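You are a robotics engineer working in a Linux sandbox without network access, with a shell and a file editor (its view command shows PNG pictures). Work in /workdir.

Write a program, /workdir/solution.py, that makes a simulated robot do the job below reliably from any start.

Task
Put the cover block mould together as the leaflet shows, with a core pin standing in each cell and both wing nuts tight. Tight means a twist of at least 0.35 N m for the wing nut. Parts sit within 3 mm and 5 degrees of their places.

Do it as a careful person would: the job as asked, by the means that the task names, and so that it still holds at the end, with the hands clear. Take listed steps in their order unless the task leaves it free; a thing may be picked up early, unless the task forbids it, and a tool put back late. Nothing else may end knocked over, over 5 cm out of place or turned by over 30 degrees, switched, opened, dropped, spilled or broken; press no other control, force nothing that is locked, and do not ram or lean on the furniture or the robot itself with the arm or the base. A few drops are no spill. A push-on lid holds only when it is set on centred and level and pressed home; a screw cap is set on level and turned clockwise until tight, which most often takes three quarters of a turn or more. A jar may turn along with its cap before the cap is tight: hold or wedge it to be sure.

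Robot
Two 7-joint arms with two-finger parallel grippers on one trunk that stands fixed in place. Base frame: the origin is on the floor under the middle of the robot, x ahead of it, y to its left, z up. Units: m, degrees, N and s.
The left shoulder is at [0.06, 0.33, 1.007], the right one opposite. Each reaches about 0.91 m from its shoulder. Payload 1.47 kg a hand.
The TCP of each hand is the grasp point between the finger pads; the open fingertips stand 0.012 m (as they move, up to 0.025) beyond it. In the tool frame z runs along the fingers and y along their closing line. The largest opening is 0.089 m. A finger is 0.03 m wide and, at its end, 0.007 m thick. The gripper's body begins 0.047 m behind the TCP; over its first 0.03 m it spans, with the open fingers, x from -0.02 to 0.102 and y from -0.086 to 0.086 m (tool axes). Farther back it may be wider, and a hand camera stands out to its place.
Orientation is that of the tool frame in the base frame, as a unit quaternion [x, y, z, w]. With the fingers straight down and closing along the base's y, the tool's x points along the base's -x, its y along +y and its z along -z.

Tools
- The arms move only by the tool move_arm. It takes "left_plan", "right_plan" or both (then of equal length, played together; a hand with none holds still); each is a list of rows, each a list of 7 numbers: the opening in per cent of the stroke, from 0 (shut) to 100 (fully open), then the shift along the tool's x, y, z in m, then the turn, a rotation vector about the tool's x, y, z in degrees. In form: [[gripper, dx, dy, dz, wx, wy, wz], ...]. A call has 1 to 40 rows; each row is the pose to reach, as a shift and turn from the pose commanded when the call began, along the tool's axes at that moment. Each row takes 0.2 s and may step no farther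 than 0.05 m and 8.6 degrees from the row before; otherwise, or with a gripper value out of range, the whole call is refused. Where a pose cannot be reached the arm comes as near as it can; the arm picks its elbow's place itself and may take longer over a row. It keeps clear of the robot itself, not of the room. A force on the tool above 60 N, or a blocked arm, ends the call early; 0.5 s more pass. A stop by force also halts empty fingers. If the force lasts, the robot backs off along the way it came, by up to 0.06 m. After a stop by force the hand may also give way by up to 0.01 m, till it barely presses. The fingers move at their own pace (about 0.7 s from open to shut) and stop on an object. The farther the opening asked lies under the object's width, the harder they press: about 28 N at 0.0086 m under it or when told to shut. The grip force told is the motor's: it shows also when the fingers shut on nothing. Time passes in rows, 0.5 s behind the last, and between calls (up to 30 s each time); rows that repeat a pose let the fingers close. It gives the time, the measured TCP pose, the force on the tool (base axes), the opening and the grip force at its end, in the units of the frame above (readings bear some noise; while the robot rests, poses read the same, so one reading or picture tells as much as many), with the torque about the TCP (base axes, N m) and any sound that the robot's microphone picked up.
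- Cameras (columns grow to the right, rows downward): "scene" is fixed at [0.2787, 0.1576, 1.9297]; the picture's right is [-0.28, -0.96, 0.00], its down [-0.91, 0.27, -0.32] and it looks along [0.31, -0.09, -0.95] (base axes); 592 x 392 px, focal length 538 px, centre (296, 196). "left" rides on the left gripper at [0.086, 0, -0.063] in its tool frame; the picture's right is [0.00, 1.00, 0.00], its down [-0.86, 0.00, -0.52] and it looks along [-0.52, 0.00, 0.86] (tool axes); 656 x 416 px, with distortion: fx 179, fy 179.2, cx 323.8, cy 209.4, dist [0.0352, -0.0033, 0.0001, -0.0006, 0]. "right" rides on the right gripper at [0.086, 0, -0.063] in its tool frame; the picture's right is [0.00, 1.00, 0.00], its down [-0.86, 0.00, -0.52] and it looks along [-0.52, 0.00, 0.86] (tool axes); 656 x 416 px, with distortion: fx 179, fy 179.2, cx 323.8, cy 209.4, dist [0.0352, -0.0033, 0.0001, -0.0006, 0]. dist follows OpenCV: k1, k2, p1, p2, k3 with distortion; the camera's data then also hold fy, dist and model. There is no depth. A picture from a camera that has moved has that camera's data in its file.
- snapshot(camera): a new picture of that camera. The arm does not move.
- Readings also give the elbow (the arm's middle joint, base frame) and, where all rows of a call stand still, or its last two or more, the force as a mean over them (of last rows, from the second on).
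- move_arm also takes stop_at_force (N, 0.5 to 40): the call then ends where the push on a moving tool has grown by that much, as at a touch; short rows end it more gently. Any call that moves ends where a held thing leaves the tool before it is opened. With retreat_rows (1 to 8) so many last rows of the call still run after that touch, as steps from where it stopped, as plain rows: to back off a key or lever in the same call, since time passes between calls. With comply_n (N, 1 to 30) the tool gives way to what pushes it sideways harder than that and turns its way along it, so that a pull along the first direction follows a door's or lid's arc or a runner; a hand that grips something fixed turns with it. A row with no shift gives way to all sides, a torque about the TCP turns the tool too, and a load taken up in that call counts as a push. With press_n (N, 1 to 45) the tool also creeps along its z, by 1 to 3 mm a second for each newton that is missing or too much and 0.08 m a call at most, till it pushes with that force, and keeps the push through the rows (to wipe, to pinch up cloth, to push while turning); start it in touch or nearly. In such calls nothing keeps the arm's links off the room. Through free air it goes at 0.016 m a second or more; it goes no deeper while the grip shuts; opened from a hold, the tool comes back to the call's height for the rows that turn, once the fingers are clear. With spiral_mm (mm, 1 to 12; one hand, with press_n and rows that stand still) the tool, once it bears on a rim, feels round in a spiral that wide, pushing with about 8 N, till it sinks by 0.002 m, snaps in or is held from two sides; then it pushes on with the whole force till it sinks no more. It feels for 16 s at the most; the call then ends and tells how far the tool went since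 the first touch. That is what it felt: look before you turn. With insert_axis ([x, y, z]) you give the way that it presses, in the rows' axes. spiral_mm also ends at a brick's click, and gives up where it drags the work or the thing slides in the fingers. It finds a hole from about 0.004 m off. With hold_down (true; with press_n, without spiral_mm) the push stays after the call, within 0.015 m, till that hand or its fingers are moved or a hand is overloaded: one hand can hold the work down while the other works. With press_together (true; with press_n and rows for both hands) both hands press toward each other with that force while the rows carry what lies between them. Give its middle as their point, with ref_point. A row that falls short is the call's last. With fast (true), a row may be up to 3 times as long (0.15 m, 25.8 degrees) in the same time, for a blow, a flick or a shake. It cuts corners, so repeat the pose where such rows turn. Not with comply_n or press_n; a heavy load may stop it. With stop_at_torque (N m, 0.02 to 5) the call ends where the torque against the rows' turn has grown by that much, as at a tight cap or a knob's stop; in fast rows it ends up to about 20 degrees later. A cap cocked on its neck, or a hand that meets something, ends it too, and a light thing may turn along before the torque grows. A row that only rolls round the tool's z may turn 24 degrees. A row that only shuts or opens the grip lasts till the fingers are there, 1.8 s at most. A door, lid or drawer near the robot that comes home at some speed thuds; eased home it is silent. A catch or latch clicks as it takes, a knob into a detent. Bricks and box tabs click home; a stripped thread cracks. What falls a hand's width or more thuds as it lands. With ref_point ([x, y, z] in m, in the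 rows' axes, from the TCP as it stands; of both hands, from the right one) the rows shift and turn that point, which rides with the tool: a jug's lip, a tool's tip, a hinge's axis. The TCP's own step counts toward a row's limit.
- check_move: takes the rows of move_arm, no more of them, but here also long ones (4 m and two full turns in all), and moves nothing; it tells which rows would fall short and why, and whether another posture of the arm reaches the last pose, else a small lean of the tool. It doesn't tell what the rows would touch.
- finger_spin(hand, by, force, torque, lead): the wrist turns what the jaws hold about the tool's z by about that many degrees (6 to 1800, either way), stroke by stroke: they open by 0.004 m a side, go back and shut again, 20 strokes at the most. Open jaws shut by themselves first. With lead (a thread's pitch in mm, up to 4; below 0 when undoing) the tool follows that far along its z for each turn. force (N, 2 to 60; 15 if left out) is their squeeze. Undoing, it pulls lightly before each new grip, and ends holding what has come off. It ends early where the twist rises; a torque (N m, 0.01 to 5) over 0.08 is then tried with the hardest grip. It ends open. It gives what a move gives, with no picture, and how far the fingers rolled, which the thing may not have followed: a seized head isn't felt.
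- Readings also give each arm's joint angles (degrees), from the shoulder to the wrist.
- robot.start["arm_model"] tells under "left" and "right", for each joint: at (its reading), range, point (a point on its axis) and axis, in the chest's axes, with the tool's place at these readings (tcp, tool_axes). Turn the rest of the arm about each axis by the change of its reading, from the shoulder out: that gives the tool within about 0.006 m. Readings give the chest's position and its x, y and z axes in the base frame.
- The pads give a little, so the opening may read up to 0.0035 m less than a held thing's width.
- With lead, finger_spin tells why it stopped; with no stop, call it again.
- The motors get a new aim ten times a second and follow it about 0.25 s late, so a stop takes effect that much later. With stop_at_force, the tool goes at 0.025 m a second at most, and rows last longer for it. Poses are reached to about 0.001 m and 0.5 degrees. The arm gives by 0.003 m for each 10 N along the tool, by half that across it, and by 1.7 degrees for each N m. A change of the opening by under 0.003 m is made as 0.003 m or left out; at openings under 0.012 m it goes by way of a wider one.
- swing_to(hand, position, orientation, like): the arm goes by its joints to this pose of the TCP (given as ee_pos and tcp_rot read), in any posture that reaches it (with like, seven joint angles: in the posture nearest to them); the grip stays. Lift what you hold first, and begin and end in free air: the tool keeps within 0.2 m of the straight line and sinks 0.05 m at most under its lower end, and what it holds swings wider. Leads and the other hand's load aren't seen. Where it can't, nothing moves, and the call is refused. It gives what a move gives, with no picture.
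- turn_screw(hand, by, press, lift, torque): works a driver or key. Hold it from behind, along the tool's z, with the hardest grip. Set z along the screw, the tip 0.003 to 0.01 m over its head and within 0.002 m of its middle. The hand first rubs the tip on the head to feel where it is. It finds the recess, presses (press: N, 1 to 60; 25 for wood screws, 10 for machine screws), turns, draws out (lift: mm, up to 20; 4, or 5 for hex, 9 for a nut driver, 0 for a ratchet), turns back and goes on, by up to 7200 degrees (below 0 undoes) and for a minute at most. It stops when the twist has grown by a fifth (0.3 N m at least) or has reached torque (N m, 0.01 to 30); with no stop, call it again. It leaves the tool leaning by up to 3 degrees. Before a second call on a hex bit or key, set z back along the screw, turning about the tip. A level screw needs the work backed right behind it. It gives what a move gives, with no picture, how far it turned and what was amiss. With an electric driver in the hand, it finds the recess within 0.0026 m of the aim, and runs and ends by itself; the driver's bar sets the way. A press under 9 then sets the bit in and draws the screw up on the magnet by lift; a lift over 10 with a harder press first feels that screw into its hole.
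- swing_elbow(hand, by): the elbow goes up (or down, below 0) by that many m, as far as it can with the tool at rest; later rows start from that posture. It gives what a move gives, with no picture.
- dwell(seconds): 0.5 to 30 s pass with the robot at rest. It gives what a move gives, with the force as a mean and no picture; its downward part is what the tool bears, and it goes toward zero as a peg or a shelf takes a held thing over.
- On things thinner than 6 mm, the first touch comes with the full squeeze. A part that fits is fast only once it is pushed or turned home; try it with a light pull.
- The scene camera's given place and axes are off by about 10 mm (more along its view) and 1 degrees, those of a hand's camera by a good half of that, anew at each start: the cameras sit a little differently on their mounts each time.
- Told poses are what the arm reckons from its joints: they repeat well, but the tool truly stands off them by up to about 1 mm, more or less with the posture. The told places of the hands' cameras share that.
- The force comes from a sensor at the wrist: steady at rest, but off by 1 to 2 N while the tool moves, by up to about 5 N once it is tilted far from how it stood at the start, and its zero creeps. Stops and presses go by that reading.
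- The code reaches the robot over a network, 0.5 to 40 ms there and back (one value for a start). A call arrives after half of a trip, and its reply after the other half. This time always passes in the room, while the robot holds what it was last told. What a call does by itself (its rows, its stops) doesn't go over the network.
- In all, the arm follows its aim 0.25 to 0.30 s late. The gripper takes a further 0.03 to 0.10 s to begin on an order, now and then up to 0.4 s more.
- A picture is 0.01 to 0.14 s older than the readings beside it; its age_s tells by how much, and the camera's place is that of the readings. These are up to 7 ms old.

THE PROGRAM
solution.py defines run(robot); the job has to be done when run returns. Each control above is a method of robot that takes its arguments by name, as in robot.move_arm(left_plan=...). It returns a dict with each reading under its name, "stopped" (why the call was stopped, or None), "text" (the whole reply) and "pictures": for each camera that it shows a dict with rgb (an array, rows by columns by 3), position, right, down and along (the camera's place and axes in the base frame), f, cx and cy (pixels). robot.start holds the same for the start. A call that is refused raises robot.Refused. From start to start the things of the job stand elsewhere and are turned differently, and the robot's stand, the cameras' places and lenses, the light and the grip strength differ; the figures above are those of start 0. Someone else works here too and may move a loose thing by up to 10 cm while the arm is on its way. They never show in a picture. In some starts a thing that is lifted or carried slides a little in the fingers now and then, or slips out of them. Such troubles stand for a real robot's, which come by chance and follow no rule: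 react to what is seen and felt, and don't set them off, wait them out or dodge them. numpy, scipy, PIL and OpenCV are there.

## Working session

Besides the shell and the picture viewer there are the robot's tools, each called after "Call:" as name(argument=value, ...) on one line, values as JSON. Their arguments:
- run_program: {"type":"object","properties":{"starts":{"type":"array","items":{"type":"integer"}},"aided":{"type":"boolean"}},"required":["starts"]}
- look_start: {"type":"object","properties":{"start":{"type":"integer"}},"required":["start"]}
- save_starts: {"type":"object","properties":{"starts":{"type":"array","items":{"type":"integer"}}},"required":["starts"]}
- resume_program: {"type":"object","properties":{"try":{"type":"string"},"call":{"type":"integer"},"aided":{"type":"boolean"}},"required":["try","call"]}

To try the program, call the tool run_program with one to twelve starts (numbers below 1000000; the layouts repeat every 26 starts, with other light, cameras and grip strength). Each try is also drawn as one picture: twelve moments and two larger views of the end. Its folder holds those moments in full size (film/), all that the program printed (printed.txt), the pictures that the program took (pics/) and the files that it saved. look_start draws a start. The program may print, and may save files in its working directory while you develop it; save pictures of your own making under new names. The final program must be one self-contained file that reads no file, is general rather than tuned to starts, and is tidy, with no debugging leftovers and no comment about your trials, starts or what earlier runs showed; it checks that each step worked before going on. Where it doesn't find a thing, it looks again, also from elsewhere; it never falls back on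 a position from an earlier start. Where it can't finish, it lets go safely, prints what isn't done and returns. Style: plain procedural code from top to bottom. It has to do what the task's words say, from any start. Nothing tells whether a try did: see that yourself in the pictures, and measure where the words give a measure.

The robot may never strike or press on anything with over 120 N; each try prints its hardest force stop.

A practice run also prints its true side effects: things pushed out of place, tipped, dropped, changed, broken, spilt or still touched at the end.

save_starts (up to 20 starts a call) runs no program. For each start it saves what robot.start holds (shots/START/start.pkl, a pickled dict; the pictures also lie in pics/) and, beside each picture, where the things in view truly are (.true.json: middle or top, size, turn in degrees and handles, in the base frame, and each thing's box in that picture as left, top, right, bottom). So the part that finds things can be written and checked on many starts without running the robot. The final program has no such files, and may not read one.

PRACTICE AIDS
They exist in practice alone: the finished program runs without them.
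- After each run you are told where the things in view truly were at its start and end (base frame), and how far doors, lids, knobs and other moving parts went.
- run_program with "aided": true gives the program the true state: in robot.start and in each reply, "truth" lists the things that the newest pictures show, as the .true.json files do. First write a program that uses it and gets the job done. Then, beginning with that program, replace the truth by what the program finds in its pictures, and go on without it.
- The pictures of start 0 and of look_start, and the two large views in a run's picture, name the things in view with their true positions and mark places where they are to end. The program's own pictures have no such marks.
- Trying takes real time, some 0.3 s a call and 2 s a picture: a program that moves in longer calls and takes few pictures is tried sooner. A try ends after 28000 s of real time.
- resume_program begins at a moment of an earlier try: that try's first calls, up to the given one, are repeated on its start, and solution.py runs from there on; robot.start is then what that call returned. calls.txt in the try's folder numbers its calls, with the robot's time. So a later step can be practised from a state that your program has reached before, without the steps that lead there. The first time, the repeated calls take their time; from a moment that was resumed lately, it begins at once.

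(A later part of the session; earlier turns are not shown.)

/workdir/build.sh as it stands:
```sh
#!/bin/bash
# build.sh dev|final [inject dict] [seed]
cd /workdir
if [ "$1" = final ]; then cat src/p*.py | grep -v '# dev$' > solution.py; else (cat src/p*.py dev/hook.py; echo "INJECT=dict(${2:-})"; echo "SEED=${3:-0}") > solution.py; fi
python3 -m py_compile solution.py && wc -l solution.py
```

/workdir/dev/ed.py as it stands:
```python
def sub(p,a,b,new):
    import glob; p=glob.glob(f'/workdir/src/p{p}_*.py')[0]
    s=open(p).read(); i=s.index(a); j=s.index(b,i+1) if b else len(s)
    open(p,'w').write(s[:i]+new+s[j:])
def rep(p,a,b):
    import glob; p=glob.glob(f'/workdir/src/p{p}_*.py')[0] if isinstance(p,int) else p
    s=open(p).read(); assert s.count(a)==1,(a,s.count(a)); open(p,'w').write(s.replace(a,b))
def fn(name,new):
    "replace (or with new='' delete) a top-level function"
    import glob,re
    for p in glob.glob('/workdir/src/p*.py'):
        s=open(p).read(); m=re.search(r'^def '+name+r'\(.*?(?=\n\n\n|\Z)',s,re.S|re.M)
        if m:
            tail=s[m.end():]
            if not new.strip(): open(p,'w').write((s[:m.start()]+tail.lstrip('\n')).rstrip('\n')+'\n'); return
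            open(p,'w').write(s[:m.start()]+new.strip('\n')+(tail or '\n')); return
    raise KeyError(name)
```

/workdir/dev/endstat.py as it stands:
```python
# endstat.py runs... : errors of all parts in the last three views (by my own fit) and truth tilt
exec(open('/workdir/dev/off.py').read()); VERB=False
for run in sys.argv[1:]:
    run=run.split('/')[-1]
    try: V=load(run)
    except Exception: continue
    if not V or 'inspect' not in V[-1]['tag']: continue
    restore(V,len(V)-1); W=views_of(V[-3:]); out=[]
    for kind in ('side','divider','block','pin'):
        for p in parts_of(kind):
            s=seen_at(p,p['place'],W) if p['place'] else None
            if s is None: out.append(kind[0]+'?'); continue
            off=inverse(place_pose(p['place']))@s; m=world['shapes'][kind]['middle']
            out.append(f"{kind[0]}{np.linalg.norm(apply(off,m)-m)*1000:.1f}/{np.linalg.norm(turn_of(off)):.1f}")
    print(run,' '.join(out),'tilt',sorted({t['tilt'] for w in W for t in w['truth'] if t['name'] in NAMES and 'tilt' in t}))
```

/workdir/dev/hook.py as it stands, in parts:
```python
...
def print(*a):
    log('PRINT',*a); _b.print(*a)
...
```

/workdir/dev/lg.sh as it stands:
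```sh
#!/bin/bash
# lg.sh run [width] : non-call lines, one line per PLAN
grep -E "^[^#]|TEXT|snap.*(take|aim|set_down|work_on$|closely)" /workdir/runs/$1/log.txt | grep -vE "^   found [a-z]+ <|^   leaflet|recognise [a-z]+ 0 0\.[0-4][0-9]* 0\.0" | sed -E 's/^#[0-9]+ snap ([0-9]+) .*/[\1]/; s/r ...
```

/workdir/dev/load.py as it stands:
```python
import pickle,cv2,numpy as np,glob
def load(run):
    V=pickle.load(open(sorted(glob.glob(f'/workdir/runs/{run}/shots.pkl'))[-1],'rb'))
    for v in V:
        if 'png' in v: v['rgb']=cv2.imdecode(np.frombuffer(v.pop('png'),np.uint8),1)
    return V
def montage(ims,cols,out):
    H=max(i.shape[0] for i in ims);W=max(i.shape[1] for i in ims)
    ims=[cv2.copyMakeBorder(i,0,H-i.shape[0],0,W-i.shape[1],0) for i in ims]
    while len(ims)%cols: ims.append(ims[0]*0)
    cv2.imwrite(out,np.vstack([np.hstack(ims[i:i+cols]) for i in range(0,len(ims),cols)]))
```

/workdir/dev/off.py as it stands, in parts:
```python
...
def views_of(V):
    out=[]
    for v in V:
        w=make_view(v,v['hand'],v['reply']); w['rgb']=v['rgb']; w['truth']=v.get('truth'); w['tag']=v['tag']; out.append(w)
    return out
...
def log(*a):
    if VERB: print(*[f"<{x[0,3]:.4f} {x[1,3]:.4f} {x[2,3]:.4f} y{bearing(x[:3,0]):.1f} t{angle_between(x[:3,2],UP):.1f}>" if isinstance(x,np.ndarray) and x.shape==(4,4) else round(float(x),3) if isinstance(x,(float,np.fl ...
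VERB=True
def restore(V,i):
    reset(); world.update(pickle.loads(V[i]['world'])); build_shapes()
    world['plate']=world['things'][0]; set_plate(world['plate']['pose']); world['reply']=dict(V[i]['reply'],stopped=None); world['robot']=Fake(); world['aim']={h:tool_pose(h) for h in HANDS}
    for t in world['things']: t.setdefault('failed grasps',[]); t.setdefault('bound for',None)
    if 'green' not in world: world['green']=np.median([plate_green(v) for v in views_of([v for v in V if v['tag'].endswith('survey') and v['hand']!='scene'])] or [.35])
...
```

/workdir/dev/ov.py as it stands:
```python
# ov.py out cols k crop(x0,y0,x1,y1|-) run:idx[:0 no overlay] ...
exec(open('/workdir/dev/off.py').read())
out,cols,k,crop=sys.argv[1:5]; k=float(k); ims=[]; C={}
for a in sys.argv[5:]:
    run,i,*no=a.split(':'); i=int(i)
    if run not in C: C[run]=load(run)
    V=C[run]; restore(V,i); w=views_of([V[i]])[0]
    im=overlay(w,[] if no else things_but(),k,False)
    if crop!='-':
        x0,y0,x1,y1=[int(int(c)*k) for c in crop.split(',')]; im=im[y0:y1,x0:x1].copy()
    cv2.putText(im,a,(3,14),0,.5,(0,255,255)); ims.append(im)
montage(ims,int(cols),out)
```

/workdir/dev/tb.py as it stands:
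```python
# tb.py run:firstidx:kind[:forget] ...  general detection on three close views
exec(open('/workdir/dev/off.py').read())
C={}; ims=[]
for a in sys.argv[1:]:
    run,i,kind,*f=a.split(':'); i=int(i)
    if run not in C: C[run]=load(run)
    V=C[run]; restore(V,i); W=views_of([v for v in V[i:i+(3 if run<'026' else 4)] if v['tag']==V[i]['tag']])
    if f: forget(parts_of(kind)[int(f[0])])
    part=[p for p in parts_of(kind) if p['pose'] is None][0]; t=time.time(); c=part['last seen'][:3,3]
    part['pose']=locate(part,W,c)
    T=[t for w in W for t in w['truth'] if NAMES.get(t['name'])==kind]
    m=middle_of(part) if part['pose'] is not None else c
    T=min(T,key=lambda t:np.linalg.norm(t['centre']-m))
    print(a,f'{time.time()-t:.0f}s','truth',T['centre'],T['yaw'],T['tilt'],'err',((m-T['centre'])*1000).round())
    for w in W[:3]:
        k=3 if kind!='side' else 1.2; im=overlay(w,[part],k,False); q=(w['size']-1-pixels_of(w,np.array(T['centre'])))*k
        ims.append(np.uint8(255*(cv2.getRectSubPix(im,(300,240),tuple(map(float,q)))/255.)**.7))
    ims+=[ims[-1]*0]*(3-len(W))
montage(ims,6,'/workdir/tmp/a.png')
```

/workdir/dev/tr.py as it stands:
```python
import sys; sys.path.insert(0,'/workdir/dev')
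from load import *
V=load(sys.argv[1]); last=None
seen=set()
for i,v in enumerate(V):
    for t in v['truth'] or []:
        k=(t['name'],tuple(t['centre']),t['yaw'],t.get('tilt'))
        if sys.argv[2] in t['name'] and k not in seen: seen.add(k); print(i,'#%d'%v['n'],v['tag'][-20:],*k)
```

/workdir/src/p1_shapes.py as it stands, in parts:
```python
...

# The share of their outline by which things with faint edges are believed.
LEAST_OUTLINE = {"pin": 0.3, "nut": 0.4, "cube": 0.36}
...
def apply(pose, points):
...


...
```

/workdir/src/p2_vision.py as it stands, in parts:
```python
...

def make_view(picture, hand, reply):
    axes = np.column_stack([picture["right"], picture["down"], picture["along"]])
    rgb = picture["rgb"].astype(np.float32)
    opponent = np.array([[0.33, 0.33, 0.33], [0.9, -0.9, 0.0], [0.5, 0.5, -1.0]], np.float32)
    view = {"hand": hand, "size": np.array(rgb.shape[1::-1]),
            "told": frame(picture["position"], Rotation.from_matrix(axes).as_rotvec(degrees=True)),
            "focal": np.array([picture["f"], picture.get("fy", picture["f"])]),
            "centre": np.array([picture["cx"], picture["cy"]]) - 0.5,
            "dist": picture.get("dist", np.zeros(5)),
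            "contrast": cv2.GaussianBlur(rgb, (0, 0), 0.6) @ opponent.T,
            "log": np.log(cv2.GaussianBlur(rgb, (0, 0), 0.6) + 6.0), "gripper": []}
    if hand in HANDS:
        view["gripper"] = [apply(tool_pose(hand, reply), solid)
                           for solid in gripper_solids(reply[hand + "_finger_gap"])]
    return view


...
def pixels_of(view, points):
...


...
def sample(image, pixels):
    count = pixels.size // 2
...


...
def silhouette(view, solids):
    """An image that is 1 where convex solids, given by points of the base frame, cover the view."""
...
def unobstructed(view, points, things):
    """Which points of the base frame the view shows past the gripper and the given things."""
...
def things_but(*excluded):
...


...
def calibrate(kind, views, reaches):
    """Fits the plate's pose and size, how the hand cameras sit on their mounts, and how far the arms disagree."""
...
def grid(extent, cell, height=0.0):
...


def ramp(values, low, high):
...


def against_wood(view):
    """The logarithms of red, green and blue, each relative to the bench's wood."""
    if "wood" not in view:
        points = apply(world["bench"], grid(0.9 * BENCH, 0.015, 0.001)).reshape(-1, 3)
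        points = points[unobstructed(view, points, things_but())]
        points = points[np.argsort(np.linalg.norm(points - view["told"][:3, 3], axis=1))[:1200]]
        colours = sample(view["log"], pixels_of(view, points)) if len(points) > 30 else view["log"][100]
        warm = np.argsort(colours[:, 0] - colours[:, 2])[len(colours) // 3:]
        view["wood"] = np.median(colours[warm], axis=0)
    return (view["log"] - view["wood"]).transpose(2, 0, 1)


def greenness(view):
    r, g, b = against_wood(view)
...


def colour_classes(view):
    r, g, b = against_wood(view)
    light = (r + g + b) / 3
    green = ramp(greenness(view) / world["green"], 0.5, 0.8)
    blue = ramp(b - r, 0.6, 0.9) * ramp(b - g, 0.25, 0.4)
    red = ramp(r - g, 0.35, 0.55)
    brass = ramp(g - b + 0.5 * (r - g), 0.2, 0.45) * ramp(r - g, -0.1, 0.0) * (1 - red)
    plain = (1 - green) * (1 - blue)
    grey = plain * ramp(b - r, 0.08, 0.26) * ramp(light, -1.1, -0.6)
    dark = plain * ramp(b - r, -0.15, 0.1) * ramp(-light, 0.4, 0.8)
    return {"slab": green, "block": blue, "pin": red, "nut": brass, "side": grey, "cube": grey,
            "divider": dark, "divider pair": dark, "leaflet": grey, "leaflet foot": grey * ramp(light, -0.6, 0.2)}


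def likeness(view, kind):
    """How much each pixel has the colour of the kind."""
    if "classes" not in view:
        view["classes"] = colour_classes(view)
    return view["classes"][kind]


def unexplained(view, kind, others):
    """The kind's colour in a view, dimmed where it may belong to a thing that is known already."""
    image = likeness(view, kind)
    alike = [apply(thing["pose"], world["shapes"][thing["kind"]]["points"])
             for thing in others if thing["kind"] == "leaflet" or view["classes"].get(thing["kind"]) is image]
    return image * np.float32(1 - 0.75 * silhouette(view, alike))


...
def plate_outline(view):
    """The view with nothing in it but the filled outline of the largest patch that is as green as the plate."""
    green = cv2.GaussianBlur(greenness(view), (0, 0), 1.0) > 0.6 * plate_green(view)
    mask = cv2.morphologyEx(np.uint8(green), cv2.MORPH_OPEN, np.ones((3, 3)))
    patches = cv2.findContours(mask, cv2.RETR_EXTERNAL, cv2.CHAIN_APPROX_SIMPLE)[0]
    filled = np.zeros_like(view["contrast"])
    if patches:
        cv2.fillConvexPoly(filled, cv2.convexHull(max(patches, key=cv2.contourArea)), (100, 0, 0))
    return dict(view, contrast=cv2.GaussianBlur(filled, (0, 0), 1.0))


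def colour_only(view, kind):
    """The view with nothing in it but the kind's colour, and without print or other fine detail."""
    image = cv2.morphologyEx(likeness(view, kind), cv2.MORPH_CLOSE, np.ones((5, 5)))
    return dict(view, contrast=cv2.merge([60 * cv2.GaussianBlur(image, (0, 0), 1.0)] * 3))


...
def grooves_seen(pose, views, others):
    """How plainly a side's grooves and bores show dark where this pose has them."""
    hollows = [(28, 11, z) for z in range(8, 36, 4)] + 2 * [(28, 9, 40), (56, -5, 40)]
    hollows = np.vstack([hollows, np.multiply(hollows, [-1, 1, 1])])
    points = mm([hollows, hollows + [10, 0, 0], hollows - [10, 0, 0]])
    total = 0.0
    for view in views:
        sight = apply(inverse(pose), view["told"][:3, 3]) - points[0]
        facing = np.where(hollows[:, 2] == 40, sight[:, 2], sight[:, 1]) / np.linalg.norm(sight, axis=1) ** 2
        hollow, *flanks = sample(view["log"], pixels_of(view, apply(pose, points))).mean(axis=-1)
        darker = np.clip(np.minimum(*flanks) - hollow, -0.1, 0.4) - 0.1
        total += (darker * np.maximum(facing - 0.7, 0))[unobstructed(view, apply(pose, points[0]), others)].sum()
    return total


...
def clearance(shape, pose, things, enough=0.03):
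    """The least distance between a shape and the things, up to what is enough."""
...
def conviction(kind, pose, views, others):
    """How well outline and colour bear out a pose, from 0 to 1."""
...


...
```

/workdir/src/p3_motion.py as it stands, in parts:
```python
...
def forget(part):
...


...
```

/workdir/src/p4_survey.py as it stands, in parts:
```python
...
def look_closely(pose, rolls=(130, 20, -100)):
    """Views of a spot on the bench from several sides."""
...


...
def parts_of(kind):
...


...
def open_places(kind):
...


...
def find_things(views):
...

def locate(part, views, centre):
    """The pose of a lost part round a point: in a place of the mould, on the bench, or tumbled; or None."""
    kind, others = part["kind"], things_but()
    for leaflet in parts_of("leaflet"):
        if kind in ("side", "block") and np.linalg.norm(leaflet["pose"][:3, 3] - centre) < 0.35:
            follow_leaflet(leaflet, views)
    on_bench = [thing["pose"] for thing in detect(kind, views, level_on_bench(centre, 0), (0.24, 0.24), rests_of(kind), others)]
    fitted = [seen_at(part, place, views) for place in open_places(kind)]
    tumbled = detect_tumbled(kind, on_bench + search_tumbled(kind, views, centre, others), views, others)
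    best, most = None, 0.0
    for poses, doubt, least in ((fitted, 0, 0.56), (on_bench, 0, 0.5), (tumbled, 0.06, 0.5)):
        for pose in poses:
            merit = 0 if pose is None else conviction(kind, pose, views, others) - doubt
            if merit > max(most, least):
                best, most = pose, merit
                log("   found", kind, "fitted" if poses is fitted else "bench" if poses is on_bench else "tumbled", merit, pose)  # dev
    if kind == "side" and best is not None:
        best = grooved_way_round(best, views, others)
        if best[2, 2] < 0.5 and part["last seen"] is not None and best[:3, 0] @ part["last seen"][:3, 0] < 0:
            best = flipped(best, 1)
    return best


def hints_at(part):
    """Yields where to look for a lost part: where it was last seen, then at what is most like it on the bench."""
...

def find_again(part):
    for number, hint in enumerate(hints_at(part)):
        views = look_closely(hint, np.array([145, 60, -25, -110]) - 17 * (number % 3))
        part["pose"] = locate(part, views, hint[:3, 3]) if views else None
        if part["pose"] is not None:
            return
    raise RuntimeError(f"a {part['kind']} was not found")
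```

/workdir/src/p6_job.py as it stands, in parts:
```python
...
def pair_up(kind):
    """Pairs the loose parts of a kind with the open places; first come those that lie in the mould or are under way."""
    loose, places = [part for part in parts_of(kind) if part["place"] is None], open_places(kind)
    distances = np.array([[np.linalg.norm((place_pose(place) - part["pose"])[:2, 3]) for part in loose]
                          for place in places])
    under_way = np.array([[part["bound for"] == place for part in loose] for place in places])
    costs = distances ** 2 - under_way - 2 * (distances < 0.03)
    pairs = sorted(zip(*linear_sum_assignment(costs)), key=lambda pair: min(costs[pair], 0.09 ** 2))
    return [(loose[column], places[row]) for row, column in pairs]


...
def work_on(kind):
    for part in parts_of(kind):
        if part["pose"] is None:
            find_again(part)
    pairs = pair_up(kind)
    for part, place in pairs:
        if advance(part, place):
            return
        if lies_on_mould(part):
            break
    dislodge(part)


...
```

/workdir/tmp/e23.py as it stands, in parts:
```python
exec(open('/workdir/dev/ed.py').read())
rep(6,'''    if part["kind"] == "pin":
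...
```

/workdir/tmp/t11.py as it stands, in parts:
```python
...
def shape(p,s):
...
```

```bash
cd /workdir && dev/lg.sh 035_start19 420 | head -6; python3 dev/tr.py 035_start19 side; python3 dev/tr.py 035_start19 nut
```

```text
calibrated .87 .97 
PLAN side (0, 36, 0, 180) left 57 .04 [2. 7. -0] False [23] r 0 .98 .98 
 PRINT INJECT side mid work_on/insert/travel 
 PRINT Setback: a side slipped out of the fingers [24] [25] [26] [27] r 0 .18 .28 r 0 .22 .22 found side tumbled .58 
PLAN side (0, 36, 0, 180) left 157 .05 [2. -37. 0] ('STOPOVER', True, ([.524, .061, .87 ])) [28] r 0 .73 .92 r 15 .98 .99 
 PRINT Setback: a side is no longer where it was [29] [30] [31] [32] r 0 .16 .28 r 0 .30 .26 [43] [44] [45] [46] r 0 .16 .31 r 0 .26 .29 [47] [48] [49] [50] r 0 .16 .28 r 0 .22 .18 found side tumbled .56 found side tumbled .56 
0 #5 survey mould side (0.726, 0.238, 0.768) -13.0 0
0 #5 survey mould side (0.679, 0.349, 0.768) -169.0 0
24 #84 d_again/look_closely mould side (0.754, 0.11, 0.781) 28.0 90
0 #5 survey wing nut (0.825, 0.144, 0.761) -43.0 0
0 #5 survey wing nut (0.647, -0.275, 0.761) -35.0 0
24 #84 d_again/look_closely wing nut (0.768, -0.148, 0.761) 97.0 0
```

```bash
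cd /workdir && grep -E "found side tumbled|recognise side [1-9]" runs/035_start19/log.txt | head -12; python3 dev/ov.py tmp/a.png 2 1 - 035_start19:24 035_start19:25 035_start19:27 035_start19:28
```

```text
   found side tumbled 0.586 <0.7036 0.1046 0.7896 y-151.8 t89.9>
   recognise side 15 0.986 0.999 <0.7637 0.0926 0.7811 y28.3 t90.1>
   found side tumbled 0.56 <0.6972 0.1013 0.7913 y28.4 t89.8>
   found side tumbled 0.561 <0.7158 0.0671 0.7914 y-151.6 t90.2>
   recognise side 16 0.982 1.0 <0.7454 0.1269 0.7809 y28.3 t89.8>
   found side tumbled 0.62 <0.6998 0.1023 0.7903 y-151.7 t90.3>
   recognise side 15 0.952 1.0 <0.7450 0.1267 0.7818 y28.3 t90.3>
   recognise side 16 0.982 1.0 <0.7456 0.1270 0.7799 y28.3 t90.3>
   found side tumbled 0.577 <0.6906 0.0976 0.7920 y-151.8 t90.0>
   found side tumbled 0.599 <0.7160 0.0670 0.7907 y-151.8 t89.6>
   recognise side 16 0.98 1.0 <0.7452 0.1269 0.7803 y28.4 t90.4>
   found side tumbled 0.574 <0.6936 0.0990 0.7908 y-151.7 t88.7>
```

View /workdir/tmp/a.png

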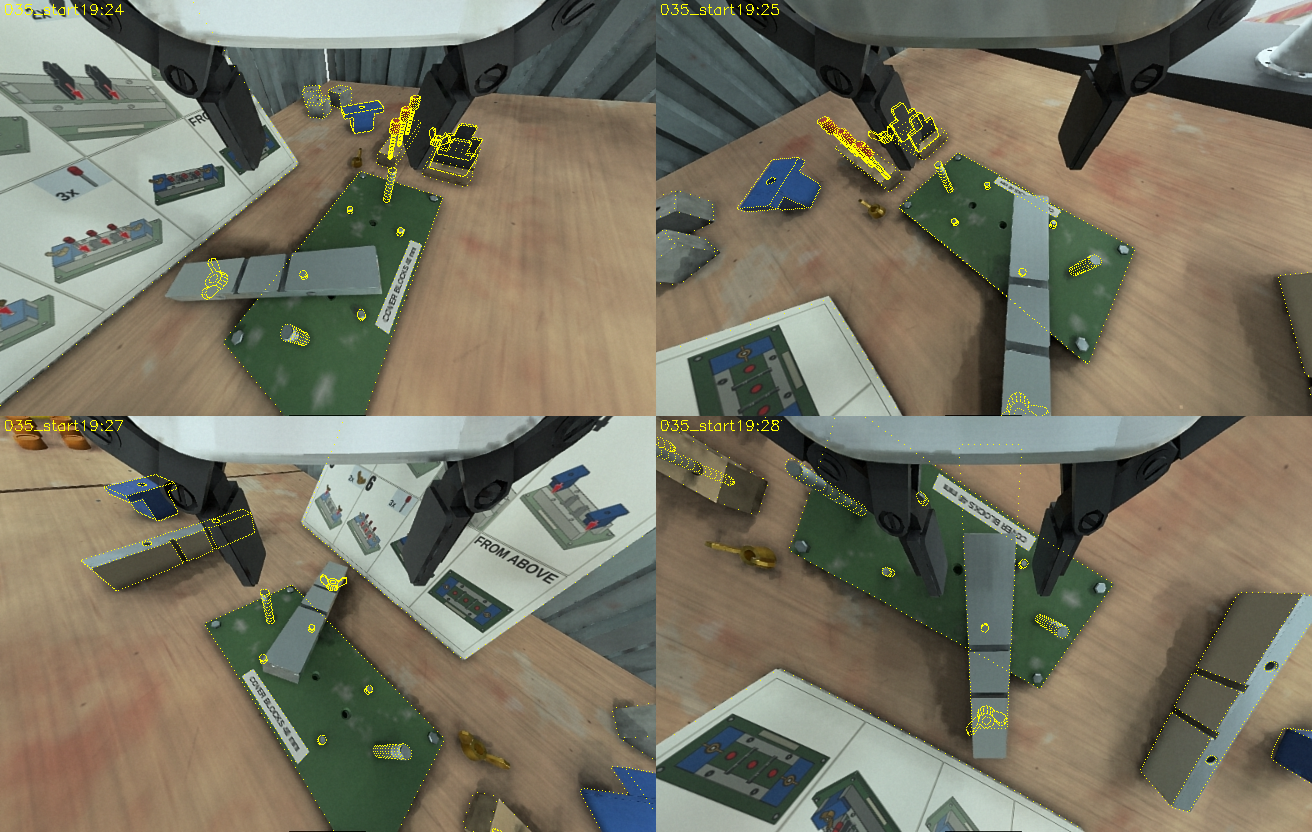

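```bash
cd /workdir && cat > tmp/mem.py <<'EOF'
import resource
exec(open('/workdir/dev/off.py').read()); VERB=False
def rss(t): print(t,resource.getrusage(0).ru_maxrss//1024,'MB',round(time.process_time()),'s',end='; ')
V=pickle.load(open('/workdir/runs/035_start18/shots.pkl','rb'))[:24]
for v in V: v['rgb']=cv2.imdecode(np.frombuffer(v.pop('png'),np.uint8),1)
restore(V,23); world['things']=[world['plate']]; rss('base')
W=views_of(V[1:23]); rss('views')
calibrate("slab", [plate_outline(view) for view in W[:6]+W[11:17]], (5, 3)); calibrate("plate",W,(3,2,2,1.5)); rss('cal')
find_things(W); rss('found'); print(); VERB=True
for t in world['things']: log(t['kind'],t['pose'])
EOF
python3 tmp/mem.py > tmp/m0.txt; head -1 tmp/m0.txt
cat > tmp/e24.py <<'EOF'
exec(open('/workdir/dev/ed.py').read())
rep(2,'''    rgb = picture["rgb"].astype(np.float32)
''','')
rep(2,'''    view = {"hand": hand, "size": np.array(rgb.shape[1::-1]),
''','''    view = {"hand": hand, "rgb": picture["rgb"], "size": np.array(picture["rgb"].shape[1::-1]),
''')
rep(2,'''            "contrast": cv2.GaussianBlur(rgb, (0, 0), 0.6) @ opponent.T,
            "log": np.log(cv2.GaussianBlur(rgb, (0, 0), 0.6) + 6.0), "gripper": []}
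''','''            "contrast": smoothed(picture["rgb"]) @ opponent.T, "gripper": []}
''')
rep(2,'''def make_view(''','''def smoothed(image, sigma=0.6):
    return cv2.GaussianBlur(np.float32(image), (0, 0), sigma)


def log_colours(view):
    return np.log(smoothed(view["rgb"]) + 6.0)


def make_view(''')
fn('against_wood','''
def against_wood(view):
    """The logarithms of red, green and blue, each relative to the bench's wood."""
    image = log_colours(view)
    if "wood" not in view:
        points = apply(world["bench"], grid(0.9 * BENCH, 0.015, 0.001)).reshape(-1, 3)
        points = points[unobstructed(view, points, things_but())]
        points = points[np.argsort(np.linalg.norm(points - view["told"][:3, 3], axis=1))[:1200]]
        colours = sample(image, pixels_of(view, points)) if len(points) > 30 else image[100]
        warm = np.argsort(colours[:, 0] - colours[:, 2])[len(colours) // 3:]
        view["wood"] = np.median(colours[warm], axis=0)
    return (image - view["wood"]).transpose(2, 0, 1)
''')
rep(2,'''    return {"slab": green, "block": blue, "pin": red, "nut": brass, "side": grey, "cube": grey,
            "divider": dark, "divider pair": dark, "leaflet": grey, "leaflet foot": grey * ramp(light, -0.6, 0.2)}
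''','''    return {"green": green, "blue": blue, "red": red, "brass": brass,
            "grey": grey, "dark": dark, "white": grey * ramp(light, -0.6, 0.2)}
''')
fn('likeness','''
def likeness(view, kind):
    """How much each pixel has the colour of the kind."""
    if view.get("colour") != COLOURS[kind]:
        view["colour"], view["likeness"] = COLOURS[kind], np.float32(colour_classes(view)[COLOURS[kind]])
    return view["likeness"]
''')
fn('unexplained','''
def unexplained(view, kind, others):
    """The kind's colour in a view, dimmed where it may belong to a thing that is known already."""
    alike = [apply(thing["pose"], world["shapes"][thing["kind"]]["points"])
             for thing in others if thing["kind"] == "leaflet" or COLOURS.get(thing["kind"]) == COLOURS[kind]]
    return likeness(view, kind) * np.float32(1 - 0.75 * silhouette(view, alike))
''')
rep(2,'''    green = cv2.GaussianBlur(greenness(view), (0, 0), 1.0) >''','''    green = smoothed(greenness(view), 1.0) >''')
rep(2,'''    filled = np.zeros_like(view["contrast"])
''','''    filled = np.zeros_like(mask)
''')
rep(2,'''key=cv2.contourArea)), (100, 0, 0))
    return dict(view, contrast=cv2.GaussianBlur(filled, (0, 0), 1.0))''','''key=cv2.contourArea)), 100)
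    return dict(view, contrast=smoothed(filled, 1.0)[..., None])''')
rep(2,'''cv2.merge([60 * cv2.GaussianBlur(image, (0, 0), 1.0)] * 3))''','''smoothed(104 * image, 1.0)[..., None])''')
rep(2,'''sample(view["log"], pixels_of(view, apply(pose, points)))''','''sample(log_colours(view), pixels_of(view, apply(pose, points)))''')
rep(1,'''# The share of their outline''','''COLOURS = {"slab": "green", "side": "grey", "divider": "dark", "divider pair": "dark", "block": "blue",
           "nut": "brass", "pin": "red", "cube": "grey", "leaflet": "grey", "leaflet foot": "white"}
# The share of their outline''')
rep(4,'''    kind, others = part["kind"], things_but()
    for leaflet''','''    kind, others = part["kind"], [thing for thing in things_but() if not may_have_moved(thing, views)]
    for leaflet''')
rep(4,'''def locate(''','''def may_have_moved(thing, views):
    """Whether the thing is a loose part that the views do not show where it was; one that falls can knock others away."""
    loose = thing["kind"] in PLACES and thing["place"] is None
    return loose and conviction(thing["kind"], thing["pose"], views, things_but(thing)) < 0.35


def locate(''')
fn('find_again','''
def find_again(part):
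    for number, hint in enumerate(hints_at(part)):
        views = look_closely(hint, np.array([145, 60, -25, -110]) - 17 * (number % 3))
        part["pose"] = locate(part, views, hint[:3, 3]) if views else None
        if part["pose"] is not None:
            for thing in things_but(part):
                if clearance(world["shapes"][part["kind"]], part["pose"], [thing]) < 0 and may_have_moved(thing, views):
                    forget(thing)
            return
    raise RuntimeError(f"a {part['kind']} was not found")
''')
rep(6,'''    for part in parts_of(kind):
        if part["pose"] is None:
            find_again(part)
''','''    for part in 2 * parts_of(kind):
        if part["pose"] is None:
            find_again(part)
''')
rep(6,'''    loose, places = [part for part in parts_of(kind) if part["place"] is None], open_places(kind)
''','''    loose = [part for part in parts_of(kind) if part["place"] is None and part["pose"] is not None]
    places = open_places(kind)
''')
EOF
python3 tmp/e24.py; python3 tmp/mem.py > tmp/m1.txt; diff tmp/m0.txt tmp/m1.txt; python3 dev/tb.py 035_start19:24:side 033_start6:24:side 033_start10:69:pin| grep -v recognise
```

```text
base 121 MB 1 s; views 263 MB 1 s; cal 303 MB 2 s; found 515 MB 37 s; 
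1c1
< base 121 MB 1 s; views 263 MB 1 s; cal 303 MB 2 s; found 515 MB 37 s; 
---
> base 121 MB 1 s; views 192 MB 1 s; cal 210 MB 2 s; found 285 MB 37 s; 
   leaflet 0.574 0.648 [ 0.001 -0.001]
   found side tumbled 0.875 <0.7450 0.1269 0.7810 y28.3 t90.0>
035_start19:24:side 13s truth [0.754, 0.11, 0.781] 28.0 90 err [ 0. -0.  0.]
   leaflet 0.077 0.318 [-0.002  0.045]
   found side tumbled 0.88 <0.7332 0.2347 0.7524 y-179.2 t5.5>
033_start6:24:side 14s truth [0.734, 0.234, 0.774] -179.0 6 err [ 1.  1. -1.]
   found pin tumbled 0.831 <0.6739 0.0519 0.7441 y-121.9 t31.2>
   found pin tumbled 0.85 <0.6739 0.0520 0.7440 y72.5 t31.1>
   found pin tumbled 0.86 <0.6739 0.0521 0.7440 y91.0 t31.0>
033_start10:69:pin 10s truth [0.687, 0.068, 0.779] -100.0 31 err [ 1. -0.  0.]
```

```bash
cd /workdir && /usr/bin/time -v python3 dev/tb.py 035_start19:24:side 2>&1 | grep -E "Maximum res"; python3 dev/endstat.py runs/035_start{16,18,20,21,22} | tail -5; rm -rf runs/00* runs/01*; ./build.sh dev "side=.5,divider=.4,block=.4,nut=.4,pin=.3" 9
```

```text
035_start16 s0.9/0.2 s1.0/0.2 d1.0/0.7 d1.1/0.7 b0.6/0.7 b0.7/0.5 p1.3/0.3 p1.1/0.3 p1.0/0.2 tilt [0]
035_start18 s0.6/0.3 s0.3/0.3 d0.8/0.3 d0.6/0.2 b0.5/0.4 b0.8/0.5 p1.0/0.2 p0.8/0.7 p1.0/0.4 tilt [0]
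035_start20 s0.5/0.3 s0.4/0.2 d0.7/0.3 d0.3/0.6 b0.4/0.5 b0.7/0.2 p0.5/0.5 p0.8/0.1 p0.5/0.5 tilt [0]
035_start21 s0.5/0.3 s0.7/0.9 d0.9/0.1 d0.9/1.6 b0.7/0.6 b0.7/0.8 p0.8/0.0 p0.7/0.4 p0.5/0.6 tilt [0, 2]
035_start22 s0.7/0.0 s0.2/0.1 d0.7/0.9 d0.7/0.4 b0.6/0.6 b0.8/0.6 p0.6/0.3 p0.5/0.2 p0.4/0.5 tilt [0]
1987 solution.py
```

Call:
run_program(starts=[17,19,23,24,25,26,27,28], aided=true)

```text
start 17: the program ran to its end; ended at 1060 s after 639 calls; force stops 0; side effects: none; picture: runs/036_start17/film.png
truly, at the start (base frame, m): mould side middle [0.456, 0.077, 0.755], turned 41.0 degrees; divider plate middle [0.61, -0.278, 0.771], turned -86.0 degrees; end block middle [0.419, 0.327, 0.76], turned 37.0 degrees; mould side middle [0.716, 0.437, 0.755], turned -162.0 degrees; divider plate middle [0.613, -0.328, 0.771], turned -86.0 degrees; end block middle [0.642, -0.429, 0.76], turned -1.0 degrees; core pin middle [0.709, -0.266, 0.779], turned -86.0 degrees; core pin middle [0.713, -0.316, 0.779], turned -86.0 degrees; core pin middle [0.716, -0.367, 0.779], turned -86.0 degrees; wing nut middle [0.758, 0.104, 0.748], turned -100.0 degrees; wing nut middle [0.805, -0.297, 0.748], turned 54.0 degrees
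truly, at the end (base frame, m): mould side middle [0.619, -0.057, 0.771], turned -86.0 degrees; divider plate middle [0.654, -0.026, 0.781], turned -86.0 degrees; end block middle [0.648, 0.048, 0.776], turned 94.0 degrees; mould side middle [0.691, -0.053, 0.771], turned 94.0 degrees; divider plate middle [0.656, -0.083, 0.781], turned -86.0 degrees; end block middle [0.662, -0.158, 0.776], turned 93.0 degrees; core pin middle [0.651, 0.001, 0.777], turned 3.0 degrees; core pin middle [0.655, -0.055, 0.777], turned 48.0 degrees; core pin middle [0.659, -0.111, 0.777], turned 18.0 degrees; wing nut middle [0.648, 0.049, 0.814], turned -106.0 degrees; wing nut middle [0.662, -0.158, 0.814], turned 117.0 degrees
Setback: a side slipped out of the fingers
Setback: the right hand has no clear way
Setback: the right hand has no clear way
Setback: a divider slipped out of the fingers
Setback: a block slipped out of the fingers
Setback: a block is no longer where it was
Setback: a nut slipped out of the fingers
The mould is put together.

start 19: the program ran to its end; ended at 1270 s after 750 calls; force stops 0; side effects: none; picture: runs/036_start19/film.png
truly, at the start (base frame, m): mould side middle [0.726, 0.238, 0.768], turned -13.0 degrees; divider plate middle [0.614, -0.183, 0.784], turned -92.0 degrees; end block middle [0.676, 0.501, 0.773], turned -67.0 degrees; mould side middle [0.679, 0.349, 0.768], turned -169.0 degrees; divider plate middle [0.612, -0.232, 0.784], turned -92.0 degrees; end block middle [0.822, -0.284, 0.773], turned 128.0 degrees; core pin middle [0.714, -0.183, 0.792], turned -92.0 degrees; core pin middle [0.712, -0.232, 0.792], turned -92.0 degrees; core pin middle [0.71, -0.281, 0.792], turned -92.0 degrees; wing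 nut middle [0.825, 0.144, 0.761], turned -43.0 degrees; wing nut middle [0.647, -0.275, 0.761], turned -35.0 degrees
truly, at the end (base frame, m): mould side middle [0.718, 0.033, 0.784], turned 88.0 degrees; divider plate middle [0.685, 0.062, 0.794], turned -93.0 degrees; end block middle [0.688, 0.135, 0.789], turned -93.0 degrees; mould side middle [0.648, 0.036, 0.784], turned -92.0 degrees; divider plate middle [0.681, 0.007, 0.794], turned -92.0 degrees; end block middle [0.68, -0.066, 0.789], turned 87.0 degrees; core pin middle [0.686, 0.089, 0.79], turned 174.0 degrees; core pin middle [0.683, 0.035, 0.79], turned -1.0 degrees; core pin middle [0.681, -0.02, 0.79], turned -2.0 degrees; wing nut middle [0.687, 0.135, 0.825], turned -108.0 degrees; wing nut middle [0.679, -0.066, 0.825], turned -68.0 degrees
Setback: a side slipped out of the fingers
Setback: a block slipped out of the fingers
Setback: a block slipped out of the fingers
Setback: a nut slipped out of the fingers
Setback: a nut slipped out of the fingers
Setback: a pin slipped out of the fingers
The mould is put together.

start 23: the program ran to its end; ended at 1034 s after 614 calls; force stops 0; side effects: none; picture: runs/036_start23/film.png
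truly, at the start (base frame, m): mould side middle [0.556, 0.039, 0.77], turned -3.0 degrees; divider plate middle [0.556, -0.377, 0.787], turned -99.0 degrees; end block middle [0.725, 0.265, 0.775], turned -11.0 degrees; mould side middle [0.614, 0.138, 0.77], turned -8.0 degrees; divider plate middle [0.549, -0.428, 0.787], turned -99.0 degrees; end block middle [0.562, -0.6, 0.775], turned 40.0 degrees; core pin middle [0.656, -0.386, 0.795], turned -99.0 degrees; core pin middle [0.648, -0.437, 0.795], turned -99.0 degrees; core pin middle [0.641, -0.489, 0.795], turned -99.0 degrees; wing nut middle [0.809, 0.087, 0.763], turned 123.0 degrees; wing nut middle [0.463, -0.369, 0.763], turned 62.0 degrees
truly, at the end (base frame, m): mould side middle [0.612, -0.164, 0.787], turned -99.0 degrees; divider plate middle [0.653, -0.14, 0.797], turned -98.0 degrees; end block middle [0.665, -0.064, 0.792], turned -99.0 degrees; mould side middle [0.686, -0.175, 0.787], turned 81.0 degrees; divider plate middle [0.645, -0.198, 0.797], turned -98.0 degrees; end block middle [0.633, -0.275, 0.792], turned 81.0 degrees; core pin middle [0.657, -0.112, 0.793], turned -25.0 degrees; core pin middle [0.649, -0.169, 0.793], turned 4.0 degrees; core pin middle [0.64, -0.226, 0.793], turned 6.0 degrees; wing nut middle [0.664, -0.064, 0.831], turned -8.0 degrees; wing nut middle [0.632, -0.275, 0.831], turned -31.0 degrees
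Setback: a side slipped out of the fingers
Setback: a side shifted in the fingers
Setback: a side slipped out of the fingers
Setback: a nut slipped out of the fingers
The mould is put together.

start 24: the program ran to its end; ended at 1064 s after 649 calls; force stops 0; side effects: none; picture: runs/036_start24/film.png
truly, at the start (base frame, m): mould side middle [0.486, 0.017, 0.756], turned 57.0 degrees; divider plate middle [0.584, -0.256, 0.772], turned -92.0 degrees; end block middle [0.585, 0.319, 0.761], turned 11.0 degrees; mould side middle [0.526, 0.193, 0.756], turned -8.0 degrees; divider plate middle [0.582, -0.306, 0.772], turned -92.0 degrees; end block middle [0.48, -0.184, 0.761], turned 59.0 degrees; core pin middle [0.684, -0.255, 0.78], turned -92.0 degrees; core pin middle [0.682, -0.305, 0.78], turned -92.0 degrees; core pin middle [0.68, -0.355, 0.78], turned -92.0 degrees; wing nut middle [0.812, 0.356, 0.749], turned 153.0 degrees; wing nut middle [0.765, -0.251, 0.749], turned 34.0 degrees
truly, at the end (base frame, m): mould side middle [0.617, -0.037, 0.772], turned -92.0 degrees; divider plate middle [0.656, -0.011, 0.782], turned -92.0 degrees; end block middle [0.658, 0.064, 0.777], turned 89.0 degrees; mould side middle [0.69, -0.04, 0.772], turned 88.0 degrees; divider plate middle [0.653, -0.067, 0.782], turned -92.0 degrees; end block middle [0.649, -0.142, 0.777], turned 87.0 degrees; core pin middle [0.656, 0.017, 0.778], turned -3.0 degrees; core pin middle [0.653, -0.039, 0.778], turned -5.0 degrees; core pin middle [0.651, -0.095, 0.778], turned -3.0 degrees; wing nut middle [0.658, 0.064, 0.814], turned 170.0 degrees; wing nut middle [0.649, -0.142, 0.814], turned -149.0 degrees
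Setback: a side is no longer where it was
Setback: a side slipped out of the fingers
Setback: a divider slipped out of the fingers
Setback: a block slipped out of the fingers
Setback: a pin does not sit in its place
The mould is put together.

start 25: the program crashed; ended at 256 s after 136 calls; force stops 0; side effects: none; picture: runs/036_start25/film.png
truly, at the start (base frame, m): mould side middle [0.557, 0.16, 0.76], turned 16.0 degrees; divider plate middle [0.558, -0.246, 0.777], turned -94.0 degrees; end block middle [0.516, 0.383, 0.765], turned -159.0 degrees; mould side middle [0.695, 0.247, 0.76], turned -6.0 degrees; divider plate middle [0.555, -0.298, 0.777], turned -94.0 degrees; end block middle [0.532, -0.436, 0.765], turned -55.0 degrees; core pin middle [0.658, -0.247, 0.785], turned -94.0 degrees; core pin middle [0.655, -0.298, 0.785], turned -94.0 degrees; core pin middle [0.652, -0.35, 0.785], turned -94.0 degrees; wing nut middle [0.655, 0.333, 0.752], turned 171.0 degrees; wing nut middle [0.423, -0.09, 0.752], turned 121.0 degrees
truly, at the end (base frame, m): mould side middle [0.557, 0.16, 0.76], turned 16.0 degrees; divider plate middle [0.558, -0.246, 0.777], turned -94.0 degrees; end block middle [0.516, 0.383, 0.765], turned -159.0 degrees; mould side middle [0.777, 0.383, 0.763], turned 93.0 degrees; divider plate middle [0.555, -0.298, 0.777], turned -94.0 degrees; end block middle [0.532, -0.436, 0.765], turned -55.0 degrees; core pin middle [0.658, -0.247, 0.785], turned -94.0 degrees; core pin middle [0.655, -0.298, 0.785], turned -94.0 degrees; core pin middle [0.652, -0.35, 0.785], turned -94.0 degrees; wing nut middle [0.655, 0.333, 0.752], turned 171.0 degrees; wing nut middle [0.423, -0.09, 0.752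], turned 121.0 degrees
Setback: a side slipped out of the fingers
Setback: a side shifted in the fingers
Traceback (most recent call last):
  File "solution.py", line 1981, in run
    try: _run(_Spy(robot))
         ~~~~^^^^^^^^^^^^^
  File "solution.py", line 1915, in run
    attempt(assemble)
    ~~~~~~~^^^^^^^^^^
  File "solution.py", line 1800, in attempt
    action(*arguments)
    ~~~~~~^^^^^^^^^^^^
  File "solution.py", line 1907, in assemble
    fit_all(kind)
    ~~~~~~~^^^^^^
  File "solution.py", line 1896, in fit_all
    recover()
    ~~~~~~~^^
  File "solution.py", line 1813, in recover
    attempt(action, world["held"])
    ~~~~~~~^^^^^^^^^^^^^^^^^^^^^^^
  File "solution.py", line 1800, in attempt
    action(*arguments)
    ~~~~~~^^^^^^^^^^^^
  File "solution.py", line 1776, in put_away
    for move in moves_to_spot(part, [way], turn, spot, others)[:1]:
                ~~~~~~~~~~~~~^^^^^^^^^^^^^^^^^^^^^^^^^^^^^^^^^
  File "solution.py", line 1458, in moves_to_spot
    if move and awkwardness(move["hand"], slid_out(target @ move["on part"]), move["gap"], others) < np.inf:
                                                                              ~~~~^^^^^^^
KeyError: 'gap'

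start 26: the program ran to its end; ended at 903 s after 566 calls; force stops 0; side effects: none; picture: runs/036_start26/film.png
truly, at the start (base frame, m): mould side middle [0.647, 0.254, 0.757], turned -13.0 degrees; divider plate middle [0.595, -0.158, 0.772], turned -86.0 degrees; end block middle [0.756, 0.151, 0.761], turned -119.0 degrees; mould side middle [0.674, 0.443, 0.757], turned -160.0 degrees; divider plate middle [0.598, -0.204, 0.772], turned -86.0 degrees; end block middle [0.471, -0.251, 0.761], turned -62.0 degrees; core pin middle [0.695, -0.148, 0.779], turned -86.0 degrees; core pin middle [0.698, -0.194, 0.779], turned -86.0 degrees; core pin middle [0.701, -0.24, 0.779], turned -86.0 degrees; wing nut middle [0.489, 0.383, 0.75], turned 13.0 degrees; wing nut middle [0.761, -0.158, 0.75], turned 61.0 degrees
truly, at the end (base frame, m): mould side middle [0.606, 0.065, 0.772], turned -86.0 degrees; divider plate middle [0.638, 0.094, 0.781], turned -86.0 degrees; end block middle [0.634, 0.162, 0.776], turned -87.0 degrees; mould side middle [0.673, 0.07, 0.772], turned 94.0 degrees; divider plate middle [0.642, 0.042, 0.781], turned -86.0 degrees; end block middle [0.647, -0.027, 0.776], turned -86.0 degrees; core pin middle [0.636, 0.119, 0.777], turned -70.0 degrees; core pin middle [0.639, 0.067, 0.777], turned -71.0 degrees; core pin middle [0.643, 0.016, 0.777], turned 5.0 degrees; wing nut middle [0.633, 0.162, 0.811], turned -78.0 degrees; wing nut middle [0.646, -0.027, 0.811], turned 140.0 degrees
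Setback: a divider slipped out of the fingers
Setback: a block slipped out of the fingers
Setback: a nut was not gripped
Setback: a pin slipped out of the fingers
The mould is put together.

start 27: the program ran to its end; ended at 1036 s after 623 calls; force stops 0; side effects: none; picture: runs/036_start27/film.png
truly, at the start (base frame, m): mould side middle [0.585, 0.212, 0.757], turned 15.0 degrees; divider plate middle [0.589, -0.196, 0.773], turned -86.0 degrees; end block middle [0.466, 0.362, 0.762], turned 133.0 degrees; mould side middle [0.726, 0.312, 0.757], turned 19.0 degrees; divider plate middle [0.592, -0.245, 0.773], turned -86.0 degrees; end block middle [0.482, 0.075, 0.762], turned -67.0 degrees; core pin middle [0.688, -0.186, 0.781], turned -86.0 degrees; core pin middle [0.692, -0.234, 0.781], turned -86.0 degrees; core pin middle [0.695, -0.282, 0.781], turned -86.0 degrees; wing nut middle [0.646, 0.396, 0.75], turned -155.0 degrees; wing nut middle [0.806, -0.093, 0.75], turned -151.0 degrees
truly, at the end (base frame, m): mould side middle [0.599, 0.025, 0.773], turned -86.0 degrees; divider plate middle [0.633, 0.055, 0.783], turned -86.0 degrees; end block middle [0.629, 0.128, 0.778], turned 94.0 degrees; mould side middle [0.67, 0.03, 0.773], turned 94.0 degrees; divider plate middle [0.637, 0.001, 0.783], turned -86.0 degrees; end block middle [0.642, -0.072, 0.778], turned -86.0 degrees; core pin middle [0.631, 0.082, 0.779], turned -140.0 degrees; core pin middle [0.634, 0.028, 0.779], turned -55.0 degrees; core pin middle [0.638, -0.026, 0.779], turned 2.0 degrees; wing nut middle [0.628, 0.128, 0.814], turned 93.0 degrees; wing nut middle [0.641, -0.072, 0.814], turned -44.0 degrees
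Setback: a block is no longer where it was
Setback: a nut slipped out of the fingers
Setback: a pin slipped out of the fingers
The mould is put together.

start 28: the program ran to its end; ended at 1041 s after 614 calls; force stops 0; side effects: none; picture: runs/036_start28/film.png
truly, at the start (base frame, m): mould side middle [0.702, 0.185, 0.768], turned 0.0 degrees; divider plate middle [0.594, -0.22, 0.783], turned -89.0 degrees; end block middle [0.442, 0.362, 0.772], turned 78.0 degrees; mould side middle [0.749, 0.296, 0.768], turned -9.0 degrees; divider plate middle [0.595, -0.267, 0.783], turned -89.0 degrees; end block middle [0.436, -0.243, 0.772], turned 88.0 degrees; core pin middle [0.694, -0.215, 0.79], turned -89.0 degrees; core pin middle [0.695, -0.261, 0.79], turned -89.0 degrees; core pin middle [0.696, -0.308, 0.79], turned -89.0 degrees; wing nut middle [0.898, 0.296, 0.761], turned -94.0 degrees; wing nut middle [0.647, -0.359, 0.761], turned -154.0 degrees
truly, at the end (base frame, m): mould side middle [0.615, 0.002, 0.783], turned -89.0 degrees; divider plate middle [0.648, 0.029, 0.792], turned -89.0 degrees; end block middle [0.647, 0.099, 0.787], turned 91.0 degrees; mould side middle [0.683, 0.004, 0.783], turned 91.0 degrees; divider plate middle [0.65, -0.023, 0.792], turned -88.0 degrees; end block middle [0.651, -0.094, 0.787], turned 91.0 degrees; core pin middle [0.647, 0.055, 0.788], turned 46.0 degrees; core pin middle [0.648, 0.003, 0.788], turned -45.0 degrees; core pin middle [0.65, -0.05, 0.788], turned -13.0 degrees; wing nut middle [0.646, 0.099, 0.822], turned 34.0 degrees; wing nut middle [0.651, -0.093, 0.822], turned -105.0 degrees
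Setback: a side slipped out of the fingers
Setback: a side slipped out of the fingers
Setback: a block slipped out of the fingers
Setback: a nut slipped out of the fingers
Setback: a pin slipped out of the fingers
The mould is put together.
```

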